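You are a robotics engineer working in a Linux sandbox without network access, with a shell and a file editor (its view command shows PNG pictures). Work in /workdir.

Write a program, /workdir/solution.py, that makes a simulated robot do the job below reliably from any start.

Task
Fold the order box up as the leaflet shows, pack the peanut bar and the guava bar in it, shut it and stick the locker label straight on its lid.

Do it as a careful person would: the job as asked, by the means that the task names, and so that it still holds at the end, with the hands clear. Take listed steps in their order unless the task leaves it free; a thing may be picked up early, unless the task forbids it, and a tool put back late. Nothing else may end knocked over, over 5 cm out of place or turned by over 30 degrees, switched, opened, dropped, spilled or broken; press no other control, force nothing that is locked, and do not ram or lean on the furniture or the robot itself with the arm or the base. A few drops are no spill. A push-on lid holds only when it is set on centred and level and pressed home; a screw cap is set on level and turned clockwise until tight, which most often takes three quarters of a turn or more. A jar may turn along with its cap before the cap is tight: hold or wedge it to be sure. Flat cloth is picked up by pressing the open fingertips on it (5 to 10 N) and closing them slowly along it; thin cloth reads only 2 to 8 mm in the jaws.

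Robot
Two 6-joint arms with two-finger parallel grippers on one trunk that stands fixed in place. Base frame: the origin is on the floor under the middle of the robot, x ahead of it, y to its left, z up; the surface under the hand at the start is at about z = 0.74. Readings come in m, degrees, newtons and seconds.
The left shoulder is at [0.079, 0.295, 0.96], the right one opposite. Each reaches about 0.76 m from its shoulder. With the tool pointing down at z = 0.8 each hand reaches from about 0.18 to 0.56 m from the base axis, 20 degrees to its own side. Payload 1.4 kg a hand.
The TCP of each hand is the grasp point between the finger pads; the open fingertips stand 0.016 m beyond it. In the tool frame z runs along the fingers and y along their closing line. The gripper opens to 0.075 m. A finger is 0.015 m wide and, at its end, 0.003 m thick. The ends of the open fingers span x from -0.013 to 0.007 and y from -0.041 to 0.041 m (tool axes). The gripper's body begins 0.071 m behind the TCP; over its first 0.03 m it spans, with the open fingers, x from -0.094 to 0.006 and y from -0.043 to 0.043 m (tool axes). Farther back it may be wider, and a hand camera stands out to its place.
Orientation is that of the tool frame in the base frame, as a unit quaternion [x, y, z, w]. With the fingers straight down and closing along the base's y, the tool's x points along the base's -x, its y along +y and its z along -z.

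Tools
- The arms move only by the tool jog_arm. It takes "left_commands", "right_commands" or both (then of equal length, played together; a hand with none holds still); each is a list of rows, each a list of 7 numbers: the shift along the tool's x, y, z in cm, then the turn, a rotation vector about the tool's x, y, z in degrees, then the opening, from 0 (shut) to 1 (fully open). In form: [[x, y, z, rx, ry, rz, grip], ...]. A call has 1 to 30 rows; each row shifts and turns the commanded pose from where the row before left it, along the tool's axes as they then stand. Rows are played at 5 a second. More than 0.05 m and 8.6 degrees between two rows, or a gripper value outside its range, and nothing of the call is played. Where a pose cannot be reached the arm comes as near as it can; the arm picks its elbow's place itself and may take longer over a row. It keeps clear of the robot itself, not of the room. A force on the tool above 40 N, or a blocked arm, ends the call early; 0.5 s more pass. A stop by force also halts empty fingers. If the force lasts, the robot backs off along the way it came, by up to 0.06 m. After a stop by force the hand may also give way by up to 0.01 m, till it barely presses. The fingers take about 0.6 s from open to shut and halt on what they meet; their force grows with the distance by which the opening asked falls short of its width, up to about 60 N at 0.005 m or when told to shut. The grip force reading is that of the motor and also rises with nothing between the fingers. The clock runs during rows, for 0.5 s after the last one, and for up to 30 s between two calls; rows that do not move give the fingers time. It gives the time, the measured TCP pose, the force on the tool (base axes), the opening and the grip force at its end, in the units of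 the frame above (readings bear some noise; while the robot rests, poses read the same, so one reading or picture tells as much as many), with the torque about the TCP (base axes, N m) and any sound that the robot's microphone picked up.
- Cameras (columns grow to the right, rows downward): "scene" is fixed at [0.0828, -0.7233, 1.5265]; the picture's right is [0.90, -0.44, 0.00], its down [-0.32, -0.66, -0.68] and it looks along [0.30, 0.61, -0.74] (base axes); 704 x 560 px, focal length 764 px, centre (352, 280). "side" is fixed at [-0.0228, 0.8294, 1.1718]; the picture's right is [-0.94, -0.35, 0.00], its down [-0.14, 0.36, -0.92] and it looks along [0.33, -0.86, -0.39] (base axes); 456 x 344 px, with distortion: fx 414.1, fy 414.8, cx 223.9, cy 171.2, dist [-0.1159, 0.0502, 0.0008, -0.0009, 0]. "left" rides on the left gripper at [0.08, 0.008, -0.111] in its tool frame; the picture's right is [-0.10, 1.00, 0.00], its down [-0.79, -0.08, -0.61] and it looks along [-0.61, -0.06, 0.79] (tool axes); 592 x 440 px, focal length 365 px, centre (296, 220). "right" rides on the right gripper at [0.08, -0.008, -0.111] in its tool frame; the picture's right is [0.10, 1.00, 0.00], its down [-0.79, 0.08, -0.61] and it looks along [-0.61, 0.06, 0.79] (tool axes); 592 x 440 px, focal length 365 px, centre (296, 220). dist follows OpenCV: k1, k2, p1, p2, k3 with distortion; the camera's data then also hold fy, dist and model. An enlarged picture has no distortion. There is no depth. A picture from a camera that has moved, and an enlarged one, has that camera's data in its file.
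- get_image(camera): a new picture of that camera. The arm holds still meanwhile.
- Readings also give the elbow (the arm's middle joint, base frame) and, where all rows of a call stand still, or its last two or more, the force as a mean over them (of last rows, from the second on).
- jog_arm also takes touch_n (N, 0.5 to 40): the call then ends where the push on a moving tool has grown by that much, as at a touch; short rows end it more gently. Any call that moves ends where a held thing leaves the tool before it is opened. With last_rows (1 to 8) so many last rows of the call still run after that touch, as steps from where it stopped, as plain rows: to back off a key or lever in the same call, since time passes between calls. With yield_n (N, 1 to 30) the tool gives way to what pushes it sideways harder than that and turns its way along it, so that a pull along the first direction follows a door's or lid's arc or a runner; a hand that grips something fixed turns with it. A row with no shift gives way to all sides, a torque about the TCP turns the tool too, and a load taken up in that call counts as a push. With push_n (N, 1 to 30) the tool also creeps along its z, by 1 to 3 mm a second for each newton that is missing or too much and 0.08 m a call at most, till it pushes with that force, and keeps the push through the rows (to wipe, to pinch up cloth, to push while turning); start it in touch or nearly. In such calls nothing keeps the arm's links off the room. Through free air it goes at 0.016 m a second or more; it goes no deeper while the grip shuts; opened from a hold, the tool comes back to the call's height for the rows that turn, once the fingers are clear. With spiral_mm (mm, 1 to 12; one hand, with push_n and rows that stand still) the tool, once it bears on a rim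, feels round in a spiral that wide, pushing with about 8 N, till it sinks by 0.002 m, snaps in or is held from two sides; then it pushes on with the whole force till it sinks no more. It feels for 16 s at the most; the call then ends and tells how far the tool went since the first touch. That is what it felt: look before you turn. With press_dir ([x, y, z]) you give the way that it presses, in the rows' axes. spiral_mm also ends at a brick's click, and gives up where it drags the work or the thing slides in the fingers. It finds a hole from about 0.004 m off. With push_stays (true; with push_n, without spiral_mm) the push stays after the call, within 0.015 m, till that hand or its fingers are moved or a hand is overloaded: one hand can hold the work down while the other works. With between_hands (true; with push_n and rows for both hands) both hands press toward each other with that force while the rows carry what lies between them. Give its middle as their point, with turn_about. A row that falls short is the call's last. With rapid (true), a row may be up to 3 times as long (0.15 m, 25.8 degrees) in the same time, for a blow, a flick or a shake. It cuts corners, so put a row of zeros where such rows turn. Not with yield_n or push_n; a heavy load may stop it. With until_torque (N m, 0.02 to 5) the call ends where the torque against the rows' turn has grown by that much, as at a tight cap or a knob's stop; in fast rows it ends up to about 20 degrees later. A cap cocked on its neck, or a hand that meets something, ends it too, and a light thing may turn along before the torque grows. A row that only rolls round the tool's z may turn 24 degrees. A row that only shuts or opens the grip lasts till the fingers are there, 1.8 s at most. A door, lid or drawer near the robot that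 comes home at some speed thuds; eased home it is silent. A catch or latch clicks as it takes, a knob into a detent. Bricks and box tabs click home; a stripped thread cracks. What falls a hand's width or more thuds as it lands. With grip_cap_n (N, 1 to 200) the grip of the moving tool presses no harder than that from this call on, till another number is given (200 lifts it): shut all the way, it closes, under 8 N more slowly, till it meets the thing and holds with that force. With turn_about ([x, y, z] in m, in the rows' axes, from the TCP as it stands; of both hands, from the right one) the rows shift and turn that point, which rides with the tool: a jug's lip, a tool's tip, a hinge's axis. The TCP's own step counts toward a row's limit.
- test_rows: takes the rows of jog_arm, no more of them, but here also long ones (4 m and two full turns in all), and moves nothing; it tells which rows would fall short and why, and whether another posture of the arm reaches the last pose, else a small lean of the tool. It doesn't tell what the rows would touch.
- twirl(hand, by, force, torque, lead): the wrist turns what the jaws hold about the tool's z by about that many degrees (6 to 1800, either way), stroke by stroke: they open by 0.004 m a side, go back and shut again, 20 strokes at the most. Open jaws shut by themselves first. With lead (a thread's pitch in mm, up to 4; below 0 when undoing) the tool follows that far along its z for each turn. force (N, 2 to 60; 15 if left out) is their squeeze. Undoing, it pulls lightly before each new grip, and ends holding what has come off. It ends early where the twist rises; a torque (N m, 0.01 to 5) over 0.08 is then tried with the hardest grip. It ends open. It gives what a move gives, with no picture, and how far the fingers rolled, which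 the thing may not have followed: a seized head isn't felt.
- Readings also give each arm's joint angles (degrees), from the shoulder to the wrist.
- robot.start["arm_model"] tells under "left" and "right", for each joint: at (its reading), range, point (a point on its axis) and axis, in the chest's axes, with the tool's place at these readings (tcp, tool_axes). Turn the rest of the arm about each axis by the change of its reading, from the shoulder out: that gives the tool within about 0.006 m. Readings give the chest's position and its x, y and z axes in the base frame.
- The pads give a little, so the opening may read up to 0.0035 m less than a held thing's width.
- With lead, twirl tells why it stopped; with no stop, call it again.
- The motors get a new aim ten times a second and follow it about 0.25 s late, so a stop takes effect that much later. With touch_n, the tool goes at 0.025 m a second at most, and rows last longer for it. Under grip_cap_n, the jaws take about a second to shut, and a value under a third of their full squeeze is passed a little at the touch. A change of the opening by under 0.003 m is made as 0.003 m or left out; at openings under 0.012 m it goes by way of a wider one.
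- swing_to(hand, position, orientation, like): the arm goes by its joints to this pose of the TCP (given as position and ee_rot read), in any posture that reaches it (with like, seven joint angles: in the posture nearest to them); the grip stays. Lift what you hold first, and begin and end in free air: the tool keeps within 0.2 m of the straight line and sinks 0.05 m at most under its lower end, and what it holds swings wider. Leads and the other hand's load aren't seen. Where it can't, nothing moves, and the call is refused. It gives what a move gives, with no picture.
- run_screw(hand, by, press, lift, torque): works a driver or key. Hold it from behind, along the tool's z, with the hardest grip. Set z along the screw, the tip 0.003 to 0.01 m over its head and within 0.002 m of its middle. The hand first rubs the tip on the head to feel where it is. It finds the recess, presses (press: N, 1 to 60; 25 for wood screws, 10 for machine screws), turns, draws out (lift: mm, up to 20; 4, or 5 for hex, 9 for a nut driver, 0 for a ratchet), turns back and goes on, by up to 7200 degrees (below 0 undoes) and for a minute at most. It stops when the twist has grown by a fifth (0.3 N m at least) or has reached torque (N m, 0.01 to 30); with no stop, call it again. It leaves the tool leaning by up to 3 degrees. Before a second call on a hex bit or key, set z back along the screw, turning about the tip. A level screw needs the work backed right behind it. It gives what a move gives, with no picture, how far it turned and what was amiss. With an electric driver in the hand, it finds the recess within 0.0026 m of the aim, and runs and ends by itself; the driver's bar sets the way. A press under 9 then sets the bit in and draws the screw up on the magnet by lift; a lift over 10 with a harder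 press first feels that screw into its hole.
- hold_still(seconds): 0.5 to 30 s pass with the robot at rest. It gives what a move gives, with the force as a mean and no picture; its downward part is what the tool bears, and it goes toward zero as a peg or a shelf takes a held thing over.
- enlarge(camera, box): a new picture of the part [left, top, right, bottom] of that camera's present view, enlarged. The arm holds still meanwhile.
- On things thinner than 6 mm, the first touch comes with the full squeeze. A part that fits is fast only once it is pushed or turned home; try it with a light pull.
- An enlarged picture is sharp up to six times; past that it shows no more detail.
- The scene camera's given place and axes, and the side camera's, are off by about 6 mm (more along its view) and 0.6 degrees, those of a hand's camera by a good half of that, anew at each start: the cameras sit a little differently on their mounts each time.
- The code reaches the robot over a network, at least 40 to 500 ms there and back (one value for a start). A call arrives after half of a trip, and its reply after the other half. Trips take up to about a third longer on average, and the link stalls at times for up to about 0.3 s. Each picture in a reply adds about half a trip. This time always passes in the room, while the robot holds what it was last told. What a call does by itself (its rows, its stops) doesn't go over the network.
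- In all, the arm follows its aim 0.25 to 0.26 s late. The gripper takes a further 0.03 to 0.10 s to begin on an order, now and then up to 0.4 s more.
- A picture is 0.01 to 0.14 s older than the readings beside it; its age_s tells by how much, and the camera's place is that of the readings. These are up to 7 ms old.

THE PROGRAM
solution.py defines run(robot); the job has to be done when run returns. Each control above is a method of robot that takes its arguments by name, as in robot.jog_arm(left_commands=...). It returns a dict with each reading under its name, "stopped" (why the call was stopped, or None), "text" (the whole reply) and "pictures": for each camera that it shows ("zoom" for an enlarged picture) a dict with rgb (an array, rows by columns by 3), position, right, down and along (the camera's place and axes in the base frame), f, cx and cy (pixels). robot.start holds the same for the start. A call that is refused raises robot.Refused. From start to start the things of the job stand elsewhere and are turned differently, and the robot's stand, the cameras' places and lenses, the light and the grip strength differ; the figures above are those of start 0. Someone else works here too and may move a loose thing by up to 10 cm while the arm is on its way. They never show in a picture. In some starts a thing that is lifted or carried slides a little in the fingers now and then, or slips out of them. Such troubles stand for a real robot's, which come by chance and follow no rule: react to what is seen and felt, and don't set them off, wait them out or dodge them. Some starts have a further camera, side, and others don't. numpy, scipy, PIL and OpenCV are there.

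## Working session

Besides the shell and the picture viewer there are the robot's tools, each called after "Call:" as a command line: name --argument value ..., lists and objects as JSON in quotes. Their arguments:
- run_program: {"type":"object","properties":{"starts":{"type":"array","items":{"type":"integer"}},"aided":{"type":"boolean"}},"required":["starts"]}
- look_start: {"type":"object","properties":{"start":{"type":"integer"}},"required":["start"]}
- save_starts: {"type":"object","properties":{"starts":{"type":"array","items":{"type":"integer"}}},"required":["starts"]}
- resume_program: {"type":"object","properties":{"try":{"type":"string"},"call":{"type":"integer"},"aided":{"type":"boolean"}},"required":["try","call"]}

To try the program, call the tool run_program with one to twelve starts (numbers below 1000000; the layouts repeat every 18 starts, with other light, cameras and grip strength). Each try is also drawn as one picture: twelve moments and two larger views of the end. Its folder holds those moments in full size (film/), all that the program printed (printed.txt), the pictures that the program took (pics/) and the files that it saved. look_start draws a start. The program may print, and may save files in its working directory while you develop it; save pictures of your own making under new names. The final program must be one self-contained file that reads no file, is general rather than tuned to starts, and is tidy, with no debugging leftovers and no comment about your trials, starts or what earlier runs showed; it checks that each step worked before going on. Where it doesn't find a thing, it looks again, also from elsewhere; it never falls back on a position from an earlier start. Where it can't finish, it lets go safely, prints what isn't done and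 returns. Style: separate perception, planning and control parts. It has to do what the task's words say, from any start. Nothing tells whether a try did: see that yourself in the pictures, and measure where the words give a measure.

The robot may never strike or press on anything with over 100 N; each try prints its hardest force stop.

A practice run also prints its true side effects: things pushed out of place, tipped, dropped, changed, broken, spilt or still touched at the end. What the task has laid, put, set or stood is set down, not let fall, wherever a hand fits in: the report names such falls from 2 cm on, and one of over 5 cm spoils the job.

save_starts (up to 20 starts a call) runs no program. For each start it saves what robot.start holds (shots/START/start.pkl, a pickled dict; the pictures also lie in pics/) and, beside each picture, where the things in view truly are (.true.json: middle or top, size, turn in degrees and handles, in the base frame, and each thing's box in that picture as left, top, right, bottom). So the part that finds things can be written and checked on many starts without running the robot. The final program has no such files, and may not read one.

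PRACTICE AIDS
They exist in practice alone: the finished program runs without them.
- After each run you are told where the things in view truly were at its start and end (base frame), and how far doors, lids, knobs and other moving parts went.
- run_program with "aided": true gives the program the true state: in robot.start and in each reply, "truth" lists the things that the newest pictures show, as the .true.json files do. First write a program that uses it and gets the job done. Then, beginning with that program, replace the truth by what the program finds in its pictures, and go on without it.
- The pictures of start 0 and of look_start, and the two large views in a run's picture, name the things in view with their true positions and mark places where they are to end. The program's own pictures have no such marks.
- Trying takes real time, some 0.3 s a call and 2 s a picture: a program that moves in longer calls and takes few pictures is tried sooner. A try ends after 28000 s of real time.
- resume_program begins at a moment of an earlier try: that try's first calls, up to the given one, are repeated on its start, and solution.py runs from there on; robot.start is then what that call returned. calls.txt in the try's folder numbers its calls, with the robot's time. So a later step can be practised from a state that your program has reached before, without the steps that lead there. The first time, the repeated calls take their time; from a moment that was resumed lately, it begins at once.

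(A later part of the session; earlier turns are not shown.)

Call:
run_program --starts '[90,91,93,94,96,97,101,102,103,104,105,106]' --aided true

```text
start 90: the program ran to its end; ended at 1419 s after 867 calls; force stops 1, the hardest at 40 N; side effects: none; picture: runs/104_start90/film.png
truly, at the start (base frame, m): order box middle [0.346, 0.008, 0.741], turned -71.0 degrees; peanut bar middle [0.411, 0.255, 0.748], turned 12.0 degrees; order box inside top [0.35, 0.01, 0.743], turned -71.0 degrees; guava bar middle [0.297, 0.344, 0.748], turned -157.0 degrees; locker label middle [0.268, -0.398, 0.815], turned -74.0 degrees; order box right front ear middle [0.303, -0.127, 0.741], turned to -0.0 degrees (shut 90.0, open 0.0); order box left inner wall middle [0.286, 0.185, 0.741], turned to 0.0 degrees (shut 90.0, open 0.0); order box left wall top middle [0.296, 0.155, 0.741], turned to 0.0 degrees (shut 90.0, open 0.0); order box left back ear middle [0.389, 0.144, 0.741], turned to 0.0 degrees (shut 90.0, open 0.0); order box right outer wall middle [0.386, -0.107, 0.741], turned to -0.0 degrees (shut 90.0, open 0.0); order box left outer wall middle [0.306, 0.124, 0.741], turned to -0.0 degrees (shut 90.0, open 0.0); order box front wall middle [0.265, -0.019, 0.741], turned to 0.0 degrees (shut 90.0, open 0.0); order box right wall top middle [0.396, -0.138, 0.741], turned to 0.0 degrees (shut 90.0, open 0.0); order box right inner wall middle [0.406, -0.168, 0.741], turned to 0.0 degrees (shut 90.0, open 0.0); order box left lid wing middle [0.474, 0.161, 0.741], turned to 0.0 degrees (shut 90.0, open 0.0); order box right back ear middle [0.463, -0.073, 0.741], turned to 0.0 degrees (shut 90.0, open 0.0)
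truly, at the end (base frame, m): order box middle [0.39, 0.024, 0.741], turned -75.0 degrees; peanut bar middle [0.401, -0.007, 0.751], turned 104.0 degrees; order box inside top [0.394, 0.025, 0.743], turned -75.0 degrees; guava bar middle [0.388, 0.057, 0.751], turned -75.0 degrees; locker label middle [0.391, 0.026, 0.799], turned -72.0 degrees; label feeder middle [0.326, -0.382, 0.777], turned -74.0 degrees; order box left wall top middle [0.367, 0.111, 0.8], turned to 87.9 degrees (shut 90.0, open 0.0); order box left outer wall middle [0.366, 0.114, 0.771], turned to 89.5 degrees (shut 90.0, open 0.0); order box left back ear middle [0.397, 0.119, 0.769], turned to 89.5 degrees (shut 90.0, open 0.0); order box left inner wall middle [0.368, 0.107, 0.771], turned to 91.4 degrees (shut 90.0, open 0.0); order box left front ear middle [0.336, 0.103, 0.769], turned to 89.5 degrees (shut 90.0, open 0.0); order box left lid wing middle [0.37, 0.101, 0.776], turned to 96.1 degrees (shut 90.0, open 0.0); order box right front ear middle [0.383, -0.071, 0.769], turned to 89.5 degrees (shut 90.0, open 0.0); order box right wall top middle [0.414, -0.063, 0.8], turned to 88.9 degrees (shut 90.0, open 0.0); order box lid middle [0.391, 0.024, 0.797], turned to 91.3 degrees (shut 90.0, open 0.0); order box right outer wall middle [0.415, -0.066, 0.771], turned to 89.5 degrees (shut 90.0, open 0.0)
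truly, parts that move: order box right front ear turns from 90 (shut) to 0 (open) degrees: -0 at the start, -29.4 to 155.1 on the way, 89.5 at the end; order box left inner wall turns from 90 (shut) to 0 (open) degrees: 0 at the start, 0 to 108.6 on the way, 91.4 at the end; order box left wall top turns from 90 (shut) to 0 (open) degrees: 0 at the start, -0.3 to 92.6 on the way, 87.9 at the end; order box left back ear turns from 90 (shut) to 0 (open) degrees: 0 at the start, -28.1 to 162.9 on the way, 89.5 at the end; order box right outer wall turns from 90 (shut) to 0 (open) degrees: -0 at the start, -0.2 to 90.5 on the way, 89.5 at the end; order box left outer wall turns from 90 (shut) to 0 (open) degrees: -0 at the start, -0 to 90.5 on the way, 89.5 at the end; order box front wall turns from 90 (shut) to 0 (open) degrees: 0 at the start, 0 to 147.3 on the way, 89.4 at the end; order box right wall top turns from 90 (shut) to 0 (open) degrees: 0 at the start, -0.3 to 93.4 on the way, 88.9 at the end

start 91: the program ran to its end; ended at 1448 s after 908 calls; force stops 0; side effects: none; picture: runs/104_start91/film.png
truly, at the start (base frame, m): order box middle [0.265, 0.152, 0.741], turned -100.0 degrees; peanut bar middle [0.433, 0.394, 0.748], turned -55.0 degrees; order box inside top [0.269, 0.151, 0.743], turned -100.0 degrees; guava bar middle [0.232, 0.493, 0.748], turned -31.0 degrees; locker label middle [0.44, -0.245, 0.815], turned -91.0 degrees; order box right outer wall middle [0.243, 0.032, 0.741], turned to -0.0 degrees (shut 90.0, open 0.0); order box right wall top middle [0.237, 0.0, 0.741], turned to 0.0 degrees (shut 90.0, open 0.0); order box right inner wall middle [0.232, -0.032, 0.741], turned to 0.0 degrees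 (shut 90.0, open 0.0); order box right back ear middle [0.327, 0.024, 0.741], turned to 0.0 degrees (shut 90.0, open 0.0); order box right front ear middle [0.162, 0.054, 0.741], turned to -0.0 degrees (shut 90.0, open 0.0); order box left front ear middle [0.203, 0.28, 0.741], turned to -0.0 degrees (shut 90.0, open 0.0); order box back wall middle [0.35, 0.137, 0.741], turned to -0.0 degrees (shut 90.0, open 0.0); order box left wall top middle [0.293, 0.304, 0.741], turned to 0.0 degrees (shut 90.0, open 0.0); order box left inner wall middle [0.299, 0.336, 0.741], turned to 0.0 degrees (shut 90.0, open 0.0); order box left outer wall middle [0.287, 0.273, 0.741], turned to -0.0 degrees (shut 90.0, open 0.0); order box right lid wing middle [0.414, 0.02, 0.741], turned to 0.0 degrees (shut 90.0, open 0.0)
truly, at the end (base frame, m): order box middle [0.417, 0.118, 0.741], turned -96.0 degrees; peanut bar middle [0.413, 0.092, 0.751], turned -95.0 degrees; order box inside top [0.421, 0.118, 0.743], turned -96.0 degrees; guava bar middle [0.413, 0.159, 0.751], turned -95.0 degrees; locker label middle [0.479, -0.125, 0.74], turned -105.0 degrees; order box lid middle [0.417, 0.118, 0.797], turned to 91.1 degrees (shut 90.0, open 0.0); order box tuck flap middle [0.363, 0.124, 0.769], turned to 88.5 degrees (shut 90.0, open 0.0); order box front wall middle [0.36, 0.124, 0.77], turned to 89.1 degrees (shut 90.0, open 0.0); order box left wall top middle [0.425, 0.208, 0.8], turned to 90.4 degrees (shut 90.0, open 0.0); order box right wall top middle [0.408, 0.029, 0.8], turned to 88.3 degrees (shut 90.0, open 0.0); order box back wall middle [0.472, 0.113, 0.771], turned to 91.3 degrees (shut 90.0, open 0.0); order box left lid wing middle [0.425, 0.198, 0.776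], turned to 94.9 degrees (shut 90.0, open 0.0); order box right lid wing middle [0.409, 0.039, 0.776], turned to 95.4 degrees (shut 90.0, open 0.0); order box left inner wall middle [0.425, 0.204, 0.771], turned to 88.9 degrees (shut 90.0, open 0.0); order box right inner wall middle [0.408, 0.032, 0.771], turned to 90.9 degrees (shut 90.0, open 0.0); order box left front ear middle [0.394, 0.211, 0.77], turned to 89.5 degrees (shut 90.0, open 0.0)
truly, parts that move: order box right outer wall turns from 90 (shut) to 0 (open) degrees: -0 at the start, -0 to 90.5 on the way, 89.5 at the end; order box right wall top turns from 90 (shut) to 0 (open) degrees: 0 at the start, -0.1 to 96.1 on the way, 88.3 at the end; order box right inner wall turns from 90 (shut) to 0 (open) degrees: 0 at the start, 0 to 109.1 on the way, 90.9 at the end; order box right back ear turns from 90 (shut) to 0 (open) degrees: 0 at the start, -25.2 to 158.9 on the way, 89.5 at the end; order box right front ear turns from 90 (shut) to 0 (open) degrees: -0 at the start, -35.1 to 152.3 on the way, 89.5 at the end; order box left front ear turns from 90 (shut) to 0 (open) degrees: -0 at the start, -35.1 to 152.6 on the way, 89.5 at the end; order box back wall turns from 90 (shut) to 0 (open) degrees: -0 at the start, -0 to 146.7 on the way, 91.3 at the end; order box left wall top turns from 90 (shut) to 0 (open) degrees: 0 at the start, -0.3 to 96.1 on the way, 90.4 at the end

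start 93: the program ran to its end; ended at 1720 s after 1012 calls; force stops 1, the hardest at 40 N; side effects: none; picture: runs/104_start93/film.png
truly, at the start (base frame, m): order box middle [0.367, 0.088, 0.741], turned -108.0 degrees; peanut bar middle [0.354, 0.493, 0.748], turned 53.0 degrees; order box inside top [0.371, 0.087, 0.743], turned -108.0 degrees; guava bar middle [0.563, 0.324, 0.748], turned -10.0 degrees; locker label middle [0.464, -0.288, 0.815], turned -52.0 degrees; order box right front ear middle [0.252, 0.004, 0.741], turned to -0.0 degrees (shut 90.0, open 0.0); order box right outer wall middle [0.33, -0.029, 0.741], turned to -0.0 degrees (shut 90.0, open 0.0); order box left inner wall middle [0.424, 0.265, 0.741], turned to 0.0 degrees (shut 90.0, open 0.0); order box right wall top middle [0.32, -0.06, 0.741], turned to 0.0 degrees (shut 90.0, open 0.0); order box right inner wall middle [0.31, -0.09, 0.741], turned to 0.0 degrees (shut 90.0, open 0.0); order box left wall top middle [0.415, 0.235, 0.741], turned to 0.0 degrees (shut 90.0, open 0.0); order box left front ear middle [0.322, 0.223, 0.741], turned to -0.0 degrees (shut 90.0, open 0.0); order box front wall middle [0.286, 0.114, 0.741], turned to 0.0 degrees (shut 90.0, open 0.0); order box left outer wall middle [0.405, 0.204, 0.741], turned to -0.0 degrees (shut 90.0, open 0.0); order box right back ear middle [0.412, -0.047, 0.741], turned to 0.0 degrees (shut 90.0, open 0.0); order box back wall middle [0.449, 0.062, 0.741], turned to -0.0 degrees (shut 90.0, open 0.0)
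truly, at the end (base frame, m): order box middle [0.421, 0.103, 0.741], turned -66.0 degrees; peanut bar middle [0.431, 0.077, 0.751], turned 114.0 degrees; order box inside top [0.425, 0.105, 0.743], turned -66.0 degrees; guava bar middle [0.403, 0.136, 0.751], turned -65.0 degrees; locker label middle [0.425, 0.104, 0.799], turned -66.0 degrees; order box left wall top middle [0.384, 0.186, 0.8], turned to 87.9 degrees (shut 90.0, open 0.0); order box left outer wall middle [0.383, 0.189, 0.771], turned to 89.5 degrees (shut 90.0, open 0.0); order box left inner wall middle [0.386, 0.182, 0.771], turned to 91.4 degrees (shut 90.0, open 0.0); order box left lid wing middle [0.389, 0.177, 0.776], turned to 95.7 degrees (shut 90.0, open 0.0); order box left back ear middle [0.413, 0.198, 0.769], turned to 89.5 degrees (shut 90.0, open 0.0); order box left front ear middle [0.355, 0.173, 0.769], turned to 89.5 degrees (shut 90.0, open 0.0); label feeder middle [0.511, -0.251, 0.777], turned -52.0 degrees; order box lid middle [0.422, 0.104, 0.797], turned to 91.3 degrees (shut 90.0, open 0.0); order box back wall middle [0.472, 0.126, 0.771], turned to 91.1 degrees (shut 90.0, open 0.0); order box tuck flap middle [0.372, 0.081, 0.769], turned to 88.3 degrees (shut 90.0, open 0.0); order box front wall middle [0.369, 0.08, 0.77], turned to 89.3 degrees (shut 90.0, open 0.0)
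truly, parts that move: order box right front ear turns from 90 (shut) to 0 (open) degrees: -0 at the start, -27.9 to 152.9 on the way, 89.5 at the end; order box right outer wall turns from 90 (shut) to 0 (open) degrees: -0 at the start, -0 to 90.4 on the way, 89.5 at the end; order box left inner wall turns from 90 (shut) to 0 (open) degrees: 0 at the start, 0 to 109.2 on the way, 91.4 at the end; order box right wall top turns from 90 (shut) to 0 (open) degrees: 0 at the start, -0.1 to 97.9 on the way, 90.7 at the end; order box right inner wall turns from 90 (shut) to 0 (open) degrees: 0 at the start, -0.1 to 99.4 on the way, 88.6 at the end; order box left wall top turns from 90 (shut) to 0 (open) degrees: 0 at the start, -0.3 to 95 on the way, 87.9 at the end; order box left front ear turns from 90 (shut) to 0 (open) degrees: -0 at the start, -27.9 to 156.1 on the way, 89.5 at the end; order box front wall turns from 90 (shut) to 0 (open) degrees: 0 at the start, 0 to 147 on the way, 89.3 at the end

start 94: the program ran to its end; ended at 1370 s after 681 calls; force stops 0; side effects: none; picture: runs/104_start94/film.png
truly, at the start (base frame, m): order box middle [0.365, 0.065, 0.741], turned -96.0 degrees; peanut bar middle [0.58, 0.353, 0.748], turned 123.0 degrees; order box inside top [0.369, 0.064, 0.743], turned -96.0 degrees; guava bar middle [0.319, 0.309, 0.748], turned 105.0 degrees; locker label middle [0.524, -0.265, 0.815], turned -123.0 degrees; order box right front ear middle [0.269, -0.04, 0.741], turned to -0.0 degrees (shut 90.0, open 0.0); order box right outer wall middle [0.352, -0.057, 0.741], turned to -0.0 degrees (shut 90.0, open 0.0); order box right wall top middle [0.348, -0.089, 0.741], turned to 0.0 degrees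 (shut 90.0, open 0.0); order box front wall middle [0.281, 0.074, 0.741], turned to 0.0 degrees (shut 90.0, open 0.0); order box right inner wall middle [0.345, -0.121, 0.741], turned to 0.0 degrees (shut 90.0, open 0.0); order box left front ear middle [0.294, 0.188, 0.741], turned to -0.0 degrees (shut 90.0, open 0.0); order box right back ear middle [0.437, -0.059, 0.741], turned to 0.0 degrees (shut 90.0, open 0.0); order box left outer wall middle [0.379, 0.186, 0.741], turned to -0.0 degrees (shut 90.0, open 0.0); order box left wall top middle [0.382, 0.219, 0.741], turned to 0.0 degrees (shut 90.0, open 0.0); order box back wall middle [0.45, 0.055, 0.741], turned to -0.0 degrees (shut 90.0, open 0.0); order box left inner wall middle [0.386, 0.25, 0.741], turned to 0.0 degrees (shut 90.0, open 0.0)
truly, at the end (base frame, m): order box middle [0.41, 0.028, 0.741], turned -96.0 degrees; peanut bar middle [0.418, -0.004, 0.751], turned 83.0 degrees; order box inside top [0.414, 0.028, 0.743], turned -96.0 degrees; guava bar middle [0.425, 0.061, 0.751], turned 83.0 degrees; locker label middle [0.524, -0.265, 0.815], turned -123.0 degrees; order box right lid wing middle [0.432, -0.078, 0.85], turned to -1.4 degrees (shut 90.0, open 0.0); order box right wall top middle [0.401, -0.061, 0.799], turned to 91.1 degrees (shut 90.0, open 0.0); order box left lid wing middle [0.453, 0.128, 0.85], turned to -1.4 degrees (shut 90.0, open 0.0); order box right front ear middle [0.369, -0.058, 0.769], turned to 89.5 degrees (shut 90.0, open 0.0); order box right outer wall middle [0.401, -0.065, 0.771], turned to 89.5 degrees (shut 90.0, open 0.0); order box left wall top middle [0.42, 0.118, 0.799], turned to 91.2 degrees (shut 90.0, open 0.0); order box right inner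 wall middle [0.401, -0.058, 0.771], turned to 88.2 degrees (shut 90.0, open 0.0); order box left front ear middle [0.388, 0.121, 0.769], turned to 89.5 degrees (shut 90.0, open 0.0); order box right back ear middle [0.432, -0.065, 0.769], turned to 89.5 degrees (shut 90.0, open 0.0); order box left outer wall middle [0.42, 0.121, 0.771], turned to 89.5 degrees (shut 90.0, open 0.0); order box left inner wall middle [0.419, 0.114, 0.771], turned to 88.1 degrees (shut 90.0, open 0.0)
truly, parts that move: order box right front ear turns from 90 (shut) to 0 (open) degrees: -0 at the start, -39.7 to 154.3 on the way, 89.5 at the end; order box right outer wall turns from 90 (shut) to 0 (open) degrees: -0 at the start, -0 to 90.5 on the way, 89.5 at the end; order box right wall top turns from 90 (shut) to 0 (open) degrees: 0 at the start, -0.3 to 99.1 on the way, 91.1 at the end; order box front wall turns from 90 (shut) to 0 (open) degrees: 0 at the start, 0 to 149.5 on the way, 89.4 at the end; order box right inner wall turns from 90 (shut) to 0 (open) degrees: 0 at the start, 0 to 108.8 on the way, 88.2 at the end; order box left front ear turns from 90 (shut) to 0 (open) degrees: -0 at the start, -39.7 to 153.7 on the way, 89.5 at the end; order box right back ear turns from 90 (shut) to 0 (open) degrees: 0 at the start, -29.6 to 154 on the way, 89.5 at the end; order box left outer wall turns from 90 (shut) to 0 (open) degrees: -0 at the start, -0 to 90.5 on the way, 89.5 at the end

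start 96: the program ran to its end; ended at 1298 s after 797 calls; force stops 0; side effects: none; picture: runs/104_start96/film.png
truly, at the start (base frame, m): order box middle [0.383, 0.064, 0.741], turned -81.0 degrees; peanut bar middle [0.291, 0.34, 0.748], turned -121.0 degrees; order box inside top [0.386, 0.065, 0.743], turned -81.0 degrees; guava bar middle [0.489, 0.389, 0.748], turned 20.0 degrees; locker label middle [0.399, -0.27, 0.815], turned -128.0 degrees; order box right front ear middle [0.317, -0.062, 0.741], turned to -0.0 degrees (shut 90.0, open 0.0); order box front wall middle [0.298, 0.051, 0.741], turned to 0.0 degrees (shut 90.0, open 0.0); order box left inner wall middle [0.355, 0.249, 0.741], turned to 0.0 degrees (shut 90.0, open 0.0); order box left wall top middle [0.359, 0.217, 0.741], turned to 0.0 degrees (shut 90.0, open 0.0); order box left front ear middle [0.282, 0.165, 0.741], turned to -0.0 degrees (shut 90.0, open 0.0); order box left outer wall middle [0.364, 0.185, 0.741], turned to -0.0 degrees (shut 90.0, open 0.0); order box right outer wall middle [0.401, -0.057, 0.741], turned to -0.0 degrees (shut 90.0, open 0.0); order box right wall top middle [0.406, -0.089, 0.741], turned to 0.0 degrees (shut 90.0, open 0.0); order box right inner wall middle [0.411, -0.121, 0.741], turned to 0.0 degrees (shut 90.0, open 0.0); order box left back ear middle [0.449, 0.19, 0.741], turned to 0.0 degrees (shut 90.0, open 0.0); order box right back ear middle [0.483, -0.037, 0.741], turned to 0.0 degrees (shut 90.0, open 0.0)
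truly, at the end (base frame, m): order box middle [0.395, 0.087, 0.741], turned -89.0 degrees; peanut bar middle [0.395, 0.056, 0.751], turned -89.0 degrees; order box inside top [0.399, 0.087, 0.743], turned -89.0 degrees; guava bar middle [0.393, 0.12, 0.751], turned 91.0 degrees; locker label middle [0.395, 0.085, 0.799], turned -89.0 degrees; label feeder middle [0.446, -0.307, 0.777], turned -128.0 degrees; order box left wall top middle [0.393, 0.178, 0.799], turned to 91.4 degrees (shut 90.0, open 0.0); order box left front ear middle [0.361, 0.177, 0.769], turned to 89.5 degrees (shut 90.0, open 0.0); order box left outer wall middle [0.393, 0.181, 0.771], turned to 89.5 degrees (shut 90.0, open 0.0); order box right wall top middle [0.397, -0.003, 0.799], turned to 90.7 degrees (shut 90.0, open 0.0); order box left inner wall middle [0.393, 0.174, 0.771], turned to 87.9 degrees (shut 90.0, open 0.0); order box left lid wing middle [0.394, 0.167, 0.776], turned to 96.7 degrees (shut 90.0, open 0.0); order box right outer wall middle [0.397, -0.006, 0.771], turned to 89.5 degrees (shut 90.0, open 0.0); order box left back ear middle [0.424, 0.178, 0.769], turned to 89.5 degrees (shut 90.0, open 0.0); order box right front ear middle [0.365, -0.003, 0.769], turned to 89.5 degrees (shut 90.0, open 0.0); order box right inner wall middle [0.397, 0.001, 0.771], turned to 88.6 degrees (shut 90.0, open 0.0)
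truly, parts that move: order box right front ear turns from 90 (shut) to 0 (open) degrees: -0 at the start, -40.1 to 153 on the way, 89.5 at the end; order box front wall turns from 90 (shut) to 0 (open) degrees: 0 at the start, 0 to 149.7 on the way, 89.4 at the end; order box left inner wall turns from 90 (shut) to 0 (open) degrees: 0 at the start, 0 to 99.7 on the way, 87.9 at the end; order box left wall top turns from 90 (shut) to 0 (open) degrees: 0 at the start, -0.2 to 98.4 on the way, 91.4 at the end; order box left front ear turns from 90 (shut) to 0 (open) degrees: -0 at the start, -34.9 to 156.7 on the way, 89.5 at the end; order box left outer wall turns from 90 (shut) to 0 (open) degrees: -0 at the start, -0 to 90.6 on the way, 89.5 at the end; order box right outer wall turns from 90 (shut) to 0 (open) degrees: -0 at the start, -0 to 90.4 on the way, 89.5 at the end; order box right wall top turns from 90 (shut) to 0 (open) degrees: 0 at the start, -0.1 to 98.6 on the way, 90.7 at the end

start 97: the program ran to its end; ended at 1457 s after 987 calls; force stops 1, the hardest at 40 N; side effects: none; picture: runs/104_start97/film.png
truly, at the start (base frame, m): order box middle [0.375, -0.113, 0.741], turned -105.0 degrees; peanut bar middle [0.368, 0.25, 0.748], turned 167.0 degrees; order box inside top [0.379, -0.114, 0.743], turned -105.0 degrees; guava bar middle [0.535, 0.125, 0.748], turned -66.0 degrees; locker label middle [0.565, -0.361, 0.815], turned -119.0 degrees; order box left front ear middle [0.323, 0.019, 0.741], turned to -0.0 degrees (shut 90.0, open 0.0); order box left inner wall middle [0.422, 0.067, 0.741], turned to 0.0 degrees (shut 90.0, open 0.0); order box left wall top middle [0.414, 0.037, 0.741], turned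 to 0.0 degrees (shut 90.0, open 0.0); order box left outer wall middle [0.406, 0.005, 0.741], turned to -0.0 degrees (shut 90.0, open 0.0); order box right front ear middle [0.264, -0.203, 0.741], turned to -0.0 degrees (shut 90.0, open 0.0); order box front wall middle [0.292, -0.091, 0.741], turned to 0.0 degrees (shut 90.0, open 0.0); order box right outer wall middle [0.344, -0.231, 0.741], turned to -0.0 degrees (shut 90.0, open 0.0); order box left back ear middle [0.485, -0.024, 0.741], turned to 0.0 degrees (shut 90.0, open 0.0); order box right wall top middle [0.335, -0.263, 0.741], turned to 0.0 degrees (shut 90.0, open 0.0); order box right inner wall middle [0.327, -0.294, 0.741], turned to 0.0 degrees (shut 90.0, open 0.0); order box right back ear middle [0.427, -0.246, 0.741], turned to 0.0 degrees (shut 90.0, open 0.0)
truly, at the end (base frame, m): order box middle [0.349, 0.068, 0.741], turned -93.0 degrees; peanut bar middle [0.349, 0.039, 0.751], turned 87.0 degrees; order box inside top [0.353, 0.068, 0.743], turned -93.0 degrees; guava bar middle [0.355, 0.103, 0.751], turned -92.0 degrees; locker label middle [0.347, 0.067, 0.799], turned -96.0 degrees; order box left wall top middle [0.354, 0.159, 0.8], turned to 87.7 degrees (shut 90.0, open 0.0); order box left outer wall middle [0.354, 0.162, 0.771], turned to 89.5 degrees (shut 90.0, open 0.0); order box left front ear middle [0.322, 0.16, 0.77], turned to 89.5 degrees (shut 90.0, open 0.0); order box left inner wall middle [0.354, 0.155, 0.771], turned to 91.6 degrees (shut 90.0, open 0.0); order box left lid wing middle [0.354, 0.149, 0.776], turned to 93.6 degrees (shut 90.0, open 0.0); order box left back ear middle [0.385, 0.157, 0.769], turned to 89.5 degrees (shut 90.0, open 0.0);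 order box right wall top middle [0.344, -0.022, 0.799], turned to 90.8 degrees (shut 90.0, open 0.0); order box right outer wall middle [0.344, -0.025, 0.771], turned to 89.5 degrees (shut 90.0, open 0.0); order box right back ear middle [0.375, -0.023, 0.769], turned to 89.5 degrees (shut 90.0, open 0.0); order box right inner wall middle [0.344, -0.018, 0.771], turned to 88.5 degrees (shut 90.0, open 0.0); order box right lid wing middle [0.345, -0.011, 0.776], turned to 96.3 degrees (shut 90.0, open 0.0)
truly, parts that move: order box left front ear turns from 90 (shut) to 0 (open) degrees: -0 at the start, -28 to 154.5 on the way, 89.5 at the end; order box left inner wall turns from 90 (shut) to 0 (open) degrees: 0 at the start, 0 to 109.3 on the way, 91.6 at the end; order box left wall top turns from 90 (shut) to 0 (open) degrees: 0 at the start, -0.3 to 96.9 on the way, 87.7 at the end; order box left outer wall turns from 90 (shut) to 0 (open) degrees: -0 at the start, -0 to 90.4 on the way, 89.5 at the end; order box right front ear turns from 90 (shut) to 0 (open) degrees: -0 at the start, -28 to 155 on the way, 89.5 at the end; order box front wall turns from 90 (shut) to 0 (open) degrees: 0 at the start, 0 to 146.8 on the way, 89.2 at the end; order box right outer wall turns from 90 (shut) to 0 (open) degrees: -0 at the start, -0 to 90.5 on the way, 89.5 at the end; order box left back ear turns from 90 (shut) to 0 (open) degrees: 0 at the start, -27.8 to 151.2 on the way, 89.5 at the end

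start 101: the program ran to its end; ended at 1338 s after 805 calls; force stops 1, the hardest at 40 N; side effects: none; picture: runs/104_start101/film.png
truly, at the start (base frame, m): order box middle [0.448, 0.087, 0.741], turned -124.0 degrees; peanut bar middle [0.548, 0.399, 0.748], turned 54.0 degrees; order box inside top [0.452, 0.085, 0.743], turned -124.0 degrees; guava bar middle [0.569, 0.546, 0.748], turned -37.0 degrees; locker label middle [0.376, -0.263, 0.815], turned -78.0 degrees; order box right front ear middle [0.314, 0.039, 0.741], turned to -0.0 degrees (shut 90.0, open 0.0); order box right inner wall middle [0.344, -0.068, 0.741], turned to 0.0 degrees (shut 90.0, open 0.0); order box right wall top middle [0.362, -0.041, 0.741], turned to 0.0 degrees (shut 90.0, open 0.0); order box right outer wall middle [0.38, -0.014, 0.741], turned to -0.0 degrees (shut 90.0, open 0.0); order box right back ear middle [0.454, -0.055, 0.741], turned to 0.0 degrees (shut 90.0, open 0.0); order box front wall middle [0.377, 0.135, 0.741], turned to 0.0 degrees (shut 90.0, open 0.0); order box back wall middle [0.519, 0.04, 0.741], turned to -0.0 degrees (shut 90.0, open 0.0); label feeder middle [0.435, -0.251, 0.777], turned -78.0 degrees; order box right lid wing middle [0.532, -0.093, 0.741], turned to 0.0 degrees (shut 90.0, open 0.0); order box left front ear middle [0.442, 0.23, 0.741], turned to -0.0 degrees (shut 90.0, open 0.0); order box lid middle [0.589, -0.007, 0.741], turned to -0.0 degrees (shut 90.0, open 0.0)
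truly, at the end (base frame, m): order box middle [0.397, 0.102, 0.741], turned -59.0 degrees; peanut bar middle [0.412, 0.074, 0.751], turned 120.0 degrees; order box inside top [0.4, 0.104, 0.743], turned -59.0 degrees; guava bar middle [0.381, 0.129, 0.751], turned -60.0 degrees; locker label middle [0.398, 0.1, 0.799], turned -59.0 degrees; label feeder middle [0.435, -0.251, 0.777], turned -78.0 degrees; order box left wall top middle [0.351, 0.18, 0.8], turned to 87.6 degrees (shut 90.0, open 0.0); order box left back ear middle [0.377, 0.196, 0.769], turned to 89.5 degrees (shut 90.0, open 0.0); order box left outer wall middle [0.349, 0.183, 0.771], turned to 89.5 degrees (shut 90.0, open 0.0); order box left inner wall middle [0.353, 0.177, 0.771], turned to 91.7 degrees (shut 90.0, open 0.0); order box left lid wing middle [0.356, 0.172, 0.776], turned to 94.3 degrees (shut 90.0, open 0.0); order box left front ear middle [0.323, 0.164, 0.769], turned to 89.5 degrees (shut 90.0, open 0.0); order box lid middle [0.397, 0.103, 0.797], turned to 91.2 degrees (shut 90.0, open 0.0); order box back wall middle [0.445, 0.131, 0.771], turned to 91.2 degrees (shut 90.0, open 0.0); order box tuck flap middle [0.35, 0.075, 0.769], turned to 88.3 degrees (shut 90.0, open 0.0); order box front wall middle [0.348, 0.073, 0.77], turned to 89.2 degrees (shut 90.0, open 0.0)
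truly, parts that move: order box right front ear turns from 90 (shut) to 0 (open) degrees: -0 at the start, -28.3 to 150.3 on the way, 89.5 at the end; order box right inner wall turns from 90 (shut) to 0 (open) degrees: 0 at the start, 0 to 99.4 on the way, 88.3 at the end; order box right wall top turns from 90 (shut) to 0 (open) degrees: 0 at the start, 0 to 99 on the way, 91 at the end; order box right outer wall turns from 90 (shut) to 0 (open) degrees: -0 at the start, -0 to 90.5 on the way, 89.5 at the end; order box right back ear turns from 90 (shut) to 0 (open) degrees: 0 at the start, -28 to 154.3 on the way, 89.5 at the end; order box front wall turns from 90 (shut) to 0 (open) degrees: 0 at the start, 0 to 147.2 on the way, 89.2 at the end; order box back wall turns from 90 (shut) to 0 (open) degrees: -0 at the start, -0 to 148.2 on the way, 91.2 at the end; order box right lid wing turns from 90 (shut) to 0 (open) degrees: 0 at the start, 0 to 158.3 on the way, 94.5 at the end

start 102: the program ran to its end; ended at 1355 s after 834 calls; force stops 2, the hardest at 40 N; side effects: none; picture: runs/104_start102/film.png
truly, at the start (base frame, m): order box middle [0.401, 0.138, 0.741], turned -79.0 degrees; peanut bar middle [0.453, 0.428, 0.748], turned 72.0 degrees; order box inside top [0.405, 0.139, 0.743], turned -79.0 degrees; guava bar middle [0.572, 0.396, 0.748], turned 25.0 degrees; locker label middle [0.559, -0.233, 0.815], turned -71.0 degrees; order box right front ear middle [0.341, 0.009, 0.741], turned to -0.0 degrees (shut 90.0, open 0.0); order box front wall middle [0.318, 0.121, 0.741], turned to 0.0 degrees (shut 90.0, open 0.0); order box left inner wall middle [0.364, 0.321, 0.741], turned to 0.0 degrees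 (shut 90.0, open 0.0); order box left wall top middle [0.371, 0.29, 0.741], turned to 0.0 degrees (shut 90.0, open 0.0); order box right outer wall middle [0.425, 0.018, 0.741], turned to -0.0 degrees (shut 90.0, open 0.0); order box right wall top middle [0.432, -0.014, 0.741], turned to 0.0 degrees (shut 90.0, open 0.0); order box left outer wall middle [0.377, 0.258, 0.741], turned to -0.0 degrees (shut 90.0, open 0.0); order box left front ear middle [0.296, 0.234, 0.741], turned to -0.0 degrees (shut 90.0, open 0.0); order box right inner wall middle [0.438, -0.045, 0.741], turned to 0.0 degrees (shut 90.0, open 0.0); order box left back ear middle [0.461, 0.267, 0.741], turned to 0.0 degrees (shut 90.0, open 0.0); order box right back ear middle [0.506, 0.042, 0.741], turned to 0.0 degrees (shut 90.0, open 0.0)
truly, at the end (base frame, m): order box middle [0.376, 0.039, 0.741], turned -90.0 degrees; peanut bar middle [0.376, 0.01, 0.751], turned 90.0 degrees; order box inside top [0.38, 0.039, 0.743], turned -90.0 degrees; guava bar middle [0.377, 0.074, 0.751], turned 89.0 degrees; locker label middle [0.374, 0.039, 0.799], turned -91.0 degrees; order box left wall top middle [0.377, 0.13, 0.8], turned to 88.5 degrees (shut 90.0, open 0.0); order box right wall top middle [0.376, -0.051, 0.799], turned to 90.7 degrees (shut 90.0, open 0.0); order box left front ear middle [0.345, 0.13, 0.769], turned to 89.5 degrees (shut 90.0, open 0.0); order box left outer wall middle [0.377, 0.133, 0.771], turned to 89.5 degrees (shut 90.0, open 0.0); order box right outer wall middle [0.376, -0.054, 0.771], turned to 89.5 degrees (shut 90.0, open 0.0); order box left inner wall middle [0.377, 0.126, 0.771], turned to 90.8 degrees (shut 90.0, open 0.0); order box left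 lid wing middle [0.377, 0.12, 0.776], turned to 94.3 degrees (shut 90.0, open 0.0); order box right inner wall middle [0.376, -0.047, 0.771], turned to 88.6 degrees (shut 90.0, open 0.0); order box right back ear middle [0.407, -0.051, 0.769], turned to 89.5 degrees (shut 90.0, open 0.0); order box right front ear middle [0.344, -0.05, 0.769], turned to 89.5 degrees (shut 90.0, open 0.0); order box right lid wing middle [0.376, -0.041, 0.776], turned to 94.9 degrees (shut 90.0, open 0.0)
truly, parts that move: order box right front ear turns from 90 (shut) to 0 (open) degrees: -0 at the start, -35 to 152.2 on the way, 89.5 at the end; order box front wall turns from 90 (shut) to 0 (open) degrees: 0 at the start, 0 to 148.5 on the way, 89.3 at the end; order box left inner wall turns from 90 (shut) to 0 (open) degrees: 0 at the start, 0 to 109.2 on the way, 90.8 at the end; order box left wall top turns from 90 (shut) to 0 (open) degrees: 0 at the start, -0.2 to 94.4 on the way, 88.5 at the end; order box right outer wall turns from 90 (shut) to 0 (open) degrees: -0 at the start, -0 to 90.4 on the way, 89.5 at the end; order box right wall top turns from 90 (shut) to 0 (open) degrees: 0 at the start, -0.3 to 95.2 on the way, 90.7 at the end; order box left outer wall turns from 90 (shut) to 0 (open) degrees: -0 at the start, -0 to 90.5 on the way, 89.5 at the end; order box left front ear turns from 90 (shut) to 0 (open) degrees: -0 at the start, -35 to 157.1 on the way, 89.5 at the end

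start 103: the program ran to its end; ended at 1452 s after 864 calls; force stops 0; side effects: ob guava broken; picture: runs/104_start103/film.png
truly, at the start (base frame, m): order box middle [0.394, -0.121, 0.741], turned -113.0 degrees; peanut bar middle [0.315, 0.206, 0.748], turned -56.0 degrees; order box inside top [0.398, -0.123, 0.743], turned -113.0 degrees; guava bar middle [0.545, 0.093, 0.748], turned -110.0 degrees; locker label middle [0.522, -0.417, 0.815], turned -103.0 degrees; order box right outer wall middle [0.346, -0.234, 0.741], turned to -0.0 degrees (shut 90.0, open 0.0); order box right wall top middle [0.334, -0.264, 0.741], turned to 0.0 degrees (shut 90.0, open 0.0); order box right front ear middle [0.272, -0.194, 0.741], turned to -0.0 degrees (shut 90.0, open 0.0); order box right inner wall middle [0.321, -0.293, 0.741], turned to 0.0 degrees (shut 90.0, open 0.0); order box left front ear middle [0.361, 0.017, 0.741], turned to -0.0 degrees (shut 90.0, open 0.0); order box right back ear middle [0.427, -0.26, 0.741], turned to 0.0 degrees (shut 90.0, open 0.0); order box front wall middle [0.316, -0.088, 0.741], turned to 0.0 degrees (shut 90.0, open 0.0); order box back wall middle [0.473, -0.155, 0.741], turned to -0.0 degrees (shut 90.0, open 0.0); order box left outer wall middle [0.442, -0.009, 0.741], turned to -0.0 degrees (shut 90.0, open 0.0); order box left wall top middle [0.454, 0.021, 0.741], turned to 0.0 degrees (shut 90.0, open 0.0); order box right lid wing middle [0.511, -0.283, 0.741], turned to 0.0 degrees (shut 90.0, open 0.0)
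truly, at the end (base frame, m): order box middle [0.385, 0.034, 0.741], turned -90.0 degrees; peanut bar middle [0.387, 0.003, 0.751], turned -90.0 degrees; order box inside top [0.389, 0.034, 0.743], turned -90.0 degrees; guava bar middle [0.384, 0.069, 0.751], turned -90.0 degrees; locker label middle [0.384, 0.033, 0.799], turned -89.0 degrees; order box right wall top middle [0.385, -0.057, 0.8], turned to 89.2 degrees (shut 90.0, open 0.0); order box left wall top middle [0.384, 0.124, 0.8], turned to 88.0 degrees (shut 90.0, open 0.0); order box right outer wall middle [0.385, -0.06, 0.771], turned to 89.5 degrees (shut 90.0, open 0.0); order box right front ear middle [0.353, -0.057, 0.77], turned to 89.5 degrees (shut 90.0, open 0.0); order box right inner wall middle [0.385, -0.053, 0.771], turned to 90.1 degrees (shut 90.0, open 0.0); order box right back ear middle [0.416, -0.056, 0.769], turned to 89.5 degrees (shut 90.0, open 0.0); order box right lid wing middle [0.386, -0.046, 0.776], turned to 96.7 degrees (shut 90.0, open 0.0); order box left front ear middle [0.352, 0.124, 0.77], turned to 89.5 degrees (shut 90.0, open 0.0); order box left outer wall middle [0.384, 0.127, 0.771], turned to 89.5 degrees (shut 90.0, open 0.0); order box left inner wall middle [0.384, 0.12, 0.771], turned to 91.3 degrees (shut 90.0, open 0.0); order box left lid wing middle [0.385, 0.114, 0.776], turned to 93.2 degrees (shut 90.0, open 0.0)
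truly, parts that move: order box right outer wall turns from 90 (shut) to 0 (open) degrees: -0 at the start, -0 to 90.5 on the way, 89.5 at the end; order box right wall top turns from 90 (shut) to 0 (open) degrees: 0 at the start, -0.1 to 93.9 on the way, 89.2 at the end; order box right front ear turns from 90 (shut) to 0 (open) degrees: -0 at the start, -27.9 to 151.7 on the way, 89.5 at the end; order box right inner wall turns from 90 (shut) to 0 (open) degrees: 0 at the start, 0 to 107 on the way, 90.1 at the end; order box left front ear turns from 90 (shut) to 0 (open) degrees: -0 at the start, -27.9 to 156.9 on the way, 89.5 at the end; order box right back ear turns from 90 (shut) to 0 (open) degrees: 0 at the start, -27.8 to 148.6 on the way, 89.5 at the end; order box front wall turns from 90 (shut) to 0 (open) degrees: 0 at the start, 0 to 146.9 on the way, 89.2 at the end; order box back wall turns from 90 (shut) to 0 (open) degrees: -0 at the start, -0 to 148 on the way, 91.2 at the end

start 104: the program ran to its end; ended at 1524 s after 846 calls; force stops 0; side effects: none; picture: runs/104_start104/film.png
truly, at the start (base frame, m): order box middle [0.407, 0.168, 0.741], turned -121.0 degrees; peanut bar middle [0.453, 0.456, 0.748], turned 148.0 degrees; order box inside top [0.41, 0.166, 0.743], turned -121.0 degrees; guava bar middle [0.662, 0.25, 0.748], turned 70.0 degrees; locker label middle [0.542, -0.297, 0.815], turned -110.0 degrees; order box right inner wall middle [0.311, 0.008, 0.741], turned to 0.0 degrees (shut 90.0, open 0.0); order box right wall top middle [0.327, 0.036, 0.741], turned to 0.0 degrees (shut 90.0, open 0.0); order box right outer wall middle [0.344, 0.063, 0.741], turned to -0.0 degrees (shut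 90.0, open 0.0); order box right front ear middle [0.276, 0.113, 0.741], turned to -0.0 degrees (shut 90.0, open 0.0); order box right back ear middle [0.42, 0.027, 0.741], turned to 0.0 degrees (shut 90.0, open 0.0); order box front wall middle [0.334, 0.212, 0.741], turned to 0.0 degrees (shut 90.0, open 0.0); order box left front ear middle [0.394, 0.31, 0.741], turned to -0.0 degrees (shut 90.0, open 0.0); order box right lid wing middle [0.5, -0.008, 0.741], turned to 0.0 degrees (shut 90.0, open 0.0); order box left outer wall middle [0.47, 0.273, 0.741], turned to -0.0 degrees (shut 90.0, open 0.0); order box left wall top middle [0.487, 0.301, 0.741], turned to 0.0 degrees (shut 90.0, open 0.0); order box back wall middle [0.48, 0.124, 0.741], turned to -0.0 degrees (shut 90.0, open 0.0)
truly, at the end (base frame, m): order box middle [0.389, 0.027, 0.741], turned -89.0 degrees; peanut bar middle [0.39, -0.002, 0.751], turned 90.0 degrees; order box inside top [0.393, 0.027, 0.743], turned -89.0 degrees; guava bar middle [0.392, 0.061, 0.751], turned 90.0 degrees; locker label middle [0.388, 0.026, 0.799], turned -91.0 degrees; order box left wall top middle [0.388, 0.118, 0.8], turned to 90.1 degrees (shut 90.0, open 0.0); order box left front ear middle [0.356, 0.117, 0.769], turned to 89.5 degrees (shut 90.0, open 0.0); order box left outer wall middle [0.388, 0.121, 0.771], turned to 89.5 degrees (shut 90.0, open 0.0); order box left inner wall middle [0.388, 0.114, 0.771], turned to 89.2 degrees (shut 90.0, open 0.0); order box left lid wing middle [0.389, 0.107, 0.776], turned to 96.3 degrees (shut 90.0, open 0.0); order box left back ear middle [0.419, 0.118, 0.769], turned to 89.5 degrees (shut 90.0, open 0.0); order box right wall top middle [0.391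, -0.063, 0.8], turned to 89.7 degrees (shut 90.0, open 0.0); order box right front ear middle [0.359, -0.063, 0.769], turned to 89.5 degrees (shut 90.0, open 0.0); order box right outer wall middle [0.391, -0.066, 0.771], turned to 89.5 degrees (shut 90.0, open 0.0); order box right inner wall middle [0.391, -0.059, 0.771], turned to 89.6 degrees (shut 90.0, open 0.0); order box right lid wing middle [0.391, -0.053, 0.776], turned to 95.3 degrees (shut 90.0, open 0.0)
truly, parts that move: order box right inner wall turns from 90 (shut) to 0 (open) degrees: 0 at the start, 0 to 109 on the way, 89.6 at the end; order box right wall top turns from 90 (shut) to 0 (open) degrees: 0 at the start, -0.3 to 98.8 on the way, 89.7 at the end; order box right outer wall turns from 90 (shut) to 0 (open) degrees: -0 at the start, -0 to 90.4 on the way, 89.5 at the end; order box right front ear turns from 90 (shut) to 0 (open) degrees: -0 at the start, -34.6 to 151.2 on the way, 89.5 at the end; order box right back ear turns from 90 (shut) to 0 (open) degrees: 0 at the start, -27.8 to 155.6 on the way, 89.5 at the end; order box front wall turns from 90 (shut) to 0 (open) degrees: 0 at the start, 0 to 148.4 on the way, 89.3 at the end; order box left front ear turns from 90 (shut) to 0 (open) degrees: -0 at the start, -34.6 to 158.6 on the way, 89.5 at the end; order box right lid wing turns from 90 (shut) to 0 (open) degrees: 0 at the start, -0.3 to 159.3 on the way, 95.3 at the end

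start 105: the program ran to its end; ended at 1283 s after 868 calls; force stops 1, the hardest at 40 N; side effects: ob box lid is still touched; picture: runs/104_start105/film.png
truly, at the start (base frame, m): order box middle [0.449, 0.084, 0.741], turned -97.0 degrees; peanut bar middle [0.443, 0.366, 0.748], turned -177.0 degrees; order box inside top [0.453, 0.084, 0.743], turned -97.0 degrees; guava bar middle [0.641, 0.304, 0.748], turned 1.0 degrees; locker label middle [0.603, -0.264, 0.815], turned -92.0 degrees; order box left front ear middle [0.38, 0.209, 0.741], turned to -0.0 degrees (shut 90.0, open 0.0); order box right front ear middle [0.351, -0.019, 0.741], turned to -0.0 degrees (shut 90.0, open 0.0); order box left wall top middle [0.469, 0.238, 0.741], turned to 0.0 degrees (shut 90.0, open 0.0); order box left inner wall middle [0.473, 0.269, 0.741], turned to 0.0 degrees (shut 90.0, open 0.0); order box left outer wall middle [0.465, 0.206, 0.741], turned to -0.0 degrees (shut 90.0, open 0.0); order box front wall middle [0.365, 0.095, 0.741], turned to 0.0 degrees (shut 90.0, open 0.0); order box right inner wall middle [0.426, -0.101, 0.741], turned to 0.0 degrees (shut 90.0, open 0.0); order box right wall top middle [0.43, -0.069, 0.741], turned to 0.0 degrees (shut 90.0, open 0.0); order box right outer wall middle [0.434, -0.037, 0.741], turned to -0.0 degrees (shut 90.0, open 0.0); order box left back ear middle [0.547, 0.188, 0.741], turned to 0.0 degrees (shut 90.0, open 0.0); order box right back ear middle [0.518, -0.04, 0.741], turned to 0.0 degrees (shut 90.0, open 0.0)
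truly, at the end (base frame, m): order box middle [0.377, 0.029, 0.741], turned -92.0 degrees; peanut bar middle [0.377, -0.002, 0.751], turned -92.0 degrees; order box inside top [0.381, 0.028, 0.743], turned -92.0 degrees; guava bar middle [0.379, 0.06, 0.751], turned 87.0 degrees; locker label middle [0.603, -0.264, 0.815], turned -92.0 degrees; order box lid middle [0.377, 0.028, 0.808], turned to 79.8 degrees (shut 90.0, open 0.0); order box right wall top middle [0.373, -0.062, 0.799], turned to 90.5 degrees (shut 90.0, open 0.0); order box right lid wing middle [0.37, -0.051, 0.787], turned to 96.5 degrees (shut 90.0, open 0.0); order box tuck flap middle [0.311, 0.031, 0.794], turned to 70.4 degrees (shut 90.0, open 0.0); order box right inner wall middle [0.373, -0.058, 0.771], turned to 88.8 degrees (shut 90.0, open 0.0); order box right front ear middle [0.342, -0.06, 0.769], turned to 89.5 degrees (shut 90.0, open 0.0); order box front wall middle [0.32, 0.031, 0.77], turned to 89.9 degrees (shut 90.0, open 0.0); order box right outer wall middle [0.373, -0.065, 0.771], turned to 89.5 degrees (shut 90.0, open 0.0); order box right back ear middle [0.404, -0.063, 0.769], turned to 89.5 degrees (shut 90.0, open 0.0); order box back wall middle [0.432, 0.026, 0.771], turned to 91.3 degrees (shut 90.0, open 0.0); order box left lid wing middle [0.376, 0.109, 0.787], turned to 95.4 degrees (shut 90.0, open 0.0)
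truly, parts that move: order box left front ear turns from 90 (shut) to 0 (open) degrees: -0 at the start, -28.3 to 152.3 on the way, 89.5 at the end; order box right front ear turns from 90 (shut) to 0 (open) degrees: -0 at the start, -28.3 to 152.9 on the way, 89.5 at the end; order box left wall top turns from 90 (shut) to 0 (open) degrees: 0 at the start, -0.2 to 98.8 on the way, 90.5 at the end; order box left inner wall turns from 90 (shut) to 0 (open) degrees: 0 at the start, 0 to 99 on the way, 88.8 at the end; order box left outer wall turns from 90 (shut) to 0 (open) degrees: -0 at the start, -0 to 90.4 on the way, 89.5 at the end; order box front wall turns from 90 (shut) to 0 (open) degrees: 0 at the start, 0 to 147 on the way, 89.9 at the end; order box right inner wall turns from 90 (shut) to 0 (open) degrees: 0 at the start, 0 to 99.4 on the way, 88.8 at the end; order box right wall top turns from 90 (shut) to 0 (open) degrees: 0 at the start, -0.3 to 99.1 on the way, 90.5 at the end

start 106: the program ran to its end; ended at 258 s after 170 calls; force stops 0; side effects: ob guava broken; picture: runs/104_start106/film.png
truly, at the start (base frame, m): order box middle [0.251, 0.02, 0.741], turned -64.0 degrees; peanut bar middle [0.29, 0.287, 0.748], turned -146.0 degrees; order box inside top [0.254, 0.021, 0.743], turned -64.0 degrees; guava bar middle [0.431, 0.333, 0.748], turned -130.0 degrees; locker label middle [0.474, -0.346, 0.815], turned -51.0 degrees; order box right wall top middle [0.319, -0.119, 0.741], turned to 0.0 degrees (shut 90.0, open 0.0); order box right outer wall middle [0.305, -0.09, 0.741], turned to -0.0 degrees (shut 90.0, open 0.0); order box right inner wall middle [0.333, -0.148, 0.741], turned to 0.0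 degrees (shut 90.0, open 0.0); order box right back ear middle [0.377, -0.046, 0.741], turned to 0.0 degrees (shut 90.0, open 0.0); order box right front ear middle [0.226, -0.121, 0.741], turned to -0.0 degrees (shut 90.0, open 0.0); order box left back ear middle [0.275, 0.16, 0.741], turned to 0.0 degrees (shut 90.0, open 0.0); order box left lid wing middle [0.357, 0.188, 0.741], turned to 0.0 degrees (shut 90.0, open 0.0); order box left outer wall middle [0.196, 0.129, 0.741], turned to -0.0 degrees (shut 90.0, open 0.0); order box back wall middle [0.327, 0.058, 0.741], turned to -0.0 degrees (shut 90.0, open 0.0); order box front wall middle [0.174, -0.018, 0.741], turned to 0.0 degrees (shut 90.0, open 0.0); order box left wall top middle [0.182, 0.158, 0.741], turned to 0.0 degrees (shut 90.0, open 0.0)
truly, at the end (base frame, m): order box middle [0.325, -0.012, 0.742], turned -110.0 degrees; peanut bar middle [0.384, 0.458, 0.748], turned -90.0 degrees; order box inside top [0.329, -0.013, 0.743], turned -110.0 degrees; guava bar middle [0.442, 0.335, 0.748], turned -90.0 degrees; locker label middle [0.474, -0.346, 0.815], turned -51.0 degrees; order box right inner wall middle [0.261, -0.187, 0.742], turned to 0.0 degrees (shut 90.0, open 0.0); order box right wall top middle [0.272, -0.157, 0.742], turned to -0.0 degrees (shut 90.0, open 0.0); order box right outer wall middle [0.283, -0.127, 0.742], turned to 0.0 degrees (shut 90.0, open 0.0); order box right front ear middle [0.207, -0.091, 0.742], turned to 0.0 degrees (shut 90.0, open 0.0); order box right back ear middle [0.365, -0.149, 0.742], turned to 0.0 degrees (shut 90.0, open 0.0); order box left inner wall middle [0.39, 0.163, 0.742], turned to 0.0 degrees (shut 90.0, open 0.0); order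 box left wall top middle [0.379, 0.134, 0.742], turned to -0.0 degrees (shut 90.0, open 0.0); order box left front ear middle [0.286, 0.125, 0.742], turned to 0.0 degrees (shut 90.0, open 0.0); order box right lid wing middle [0.45, -0.167, 0.742], turned to 0.0 degrees (shut 90.0, open 0.0); order box left outer wall middle [0.368, 0.103, 0.742], turned to 0.0 degrees (shut 90.0, open 0.0); order box front wall middle [0.245, 0.018, 0.742], turned to 0.0 degrees (shut 90.0, open 0.0)
truly, parts that move: order box right wall top turns from 90 (shut) to 0 (open) degrees: 0 at the start, 0 to 0 on the way, -0 at the end; order box right outer wall turns from 90 (shut) to 0 (open) degrees: -0 at the start, -0 to -0 on the way, 0 at the end; order box right inner wall turns from 90 (shut) to 0 (open) degrees: 0 at the start, 0 to 0 on the way, 0 at the end; order box right back ear turns from 90 (shut) to 0 (open) degrees: 0 at the start, 0 to 0 on the way, 0 at the end; order box right front ear turns from 90 (shut) to 0 (open) degrees: -0 at the start, -0 to -0 on the way, 0 at the end; order box left back ear turns from 90 (shut) to 0 (open) degrees: 0 at the start, 0 to 0 on the way, 0 at the end; order box left lid wing turns from 90 (shut) to 0 (open) degrees: 0 at the start, 0 to 0.1 on the way, 0.1 at the end; order box left outer wall turns from 90 (shut) to 0 (open) degrees: -0 at the start, -0 to -0 on the way, 0 at the end
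```

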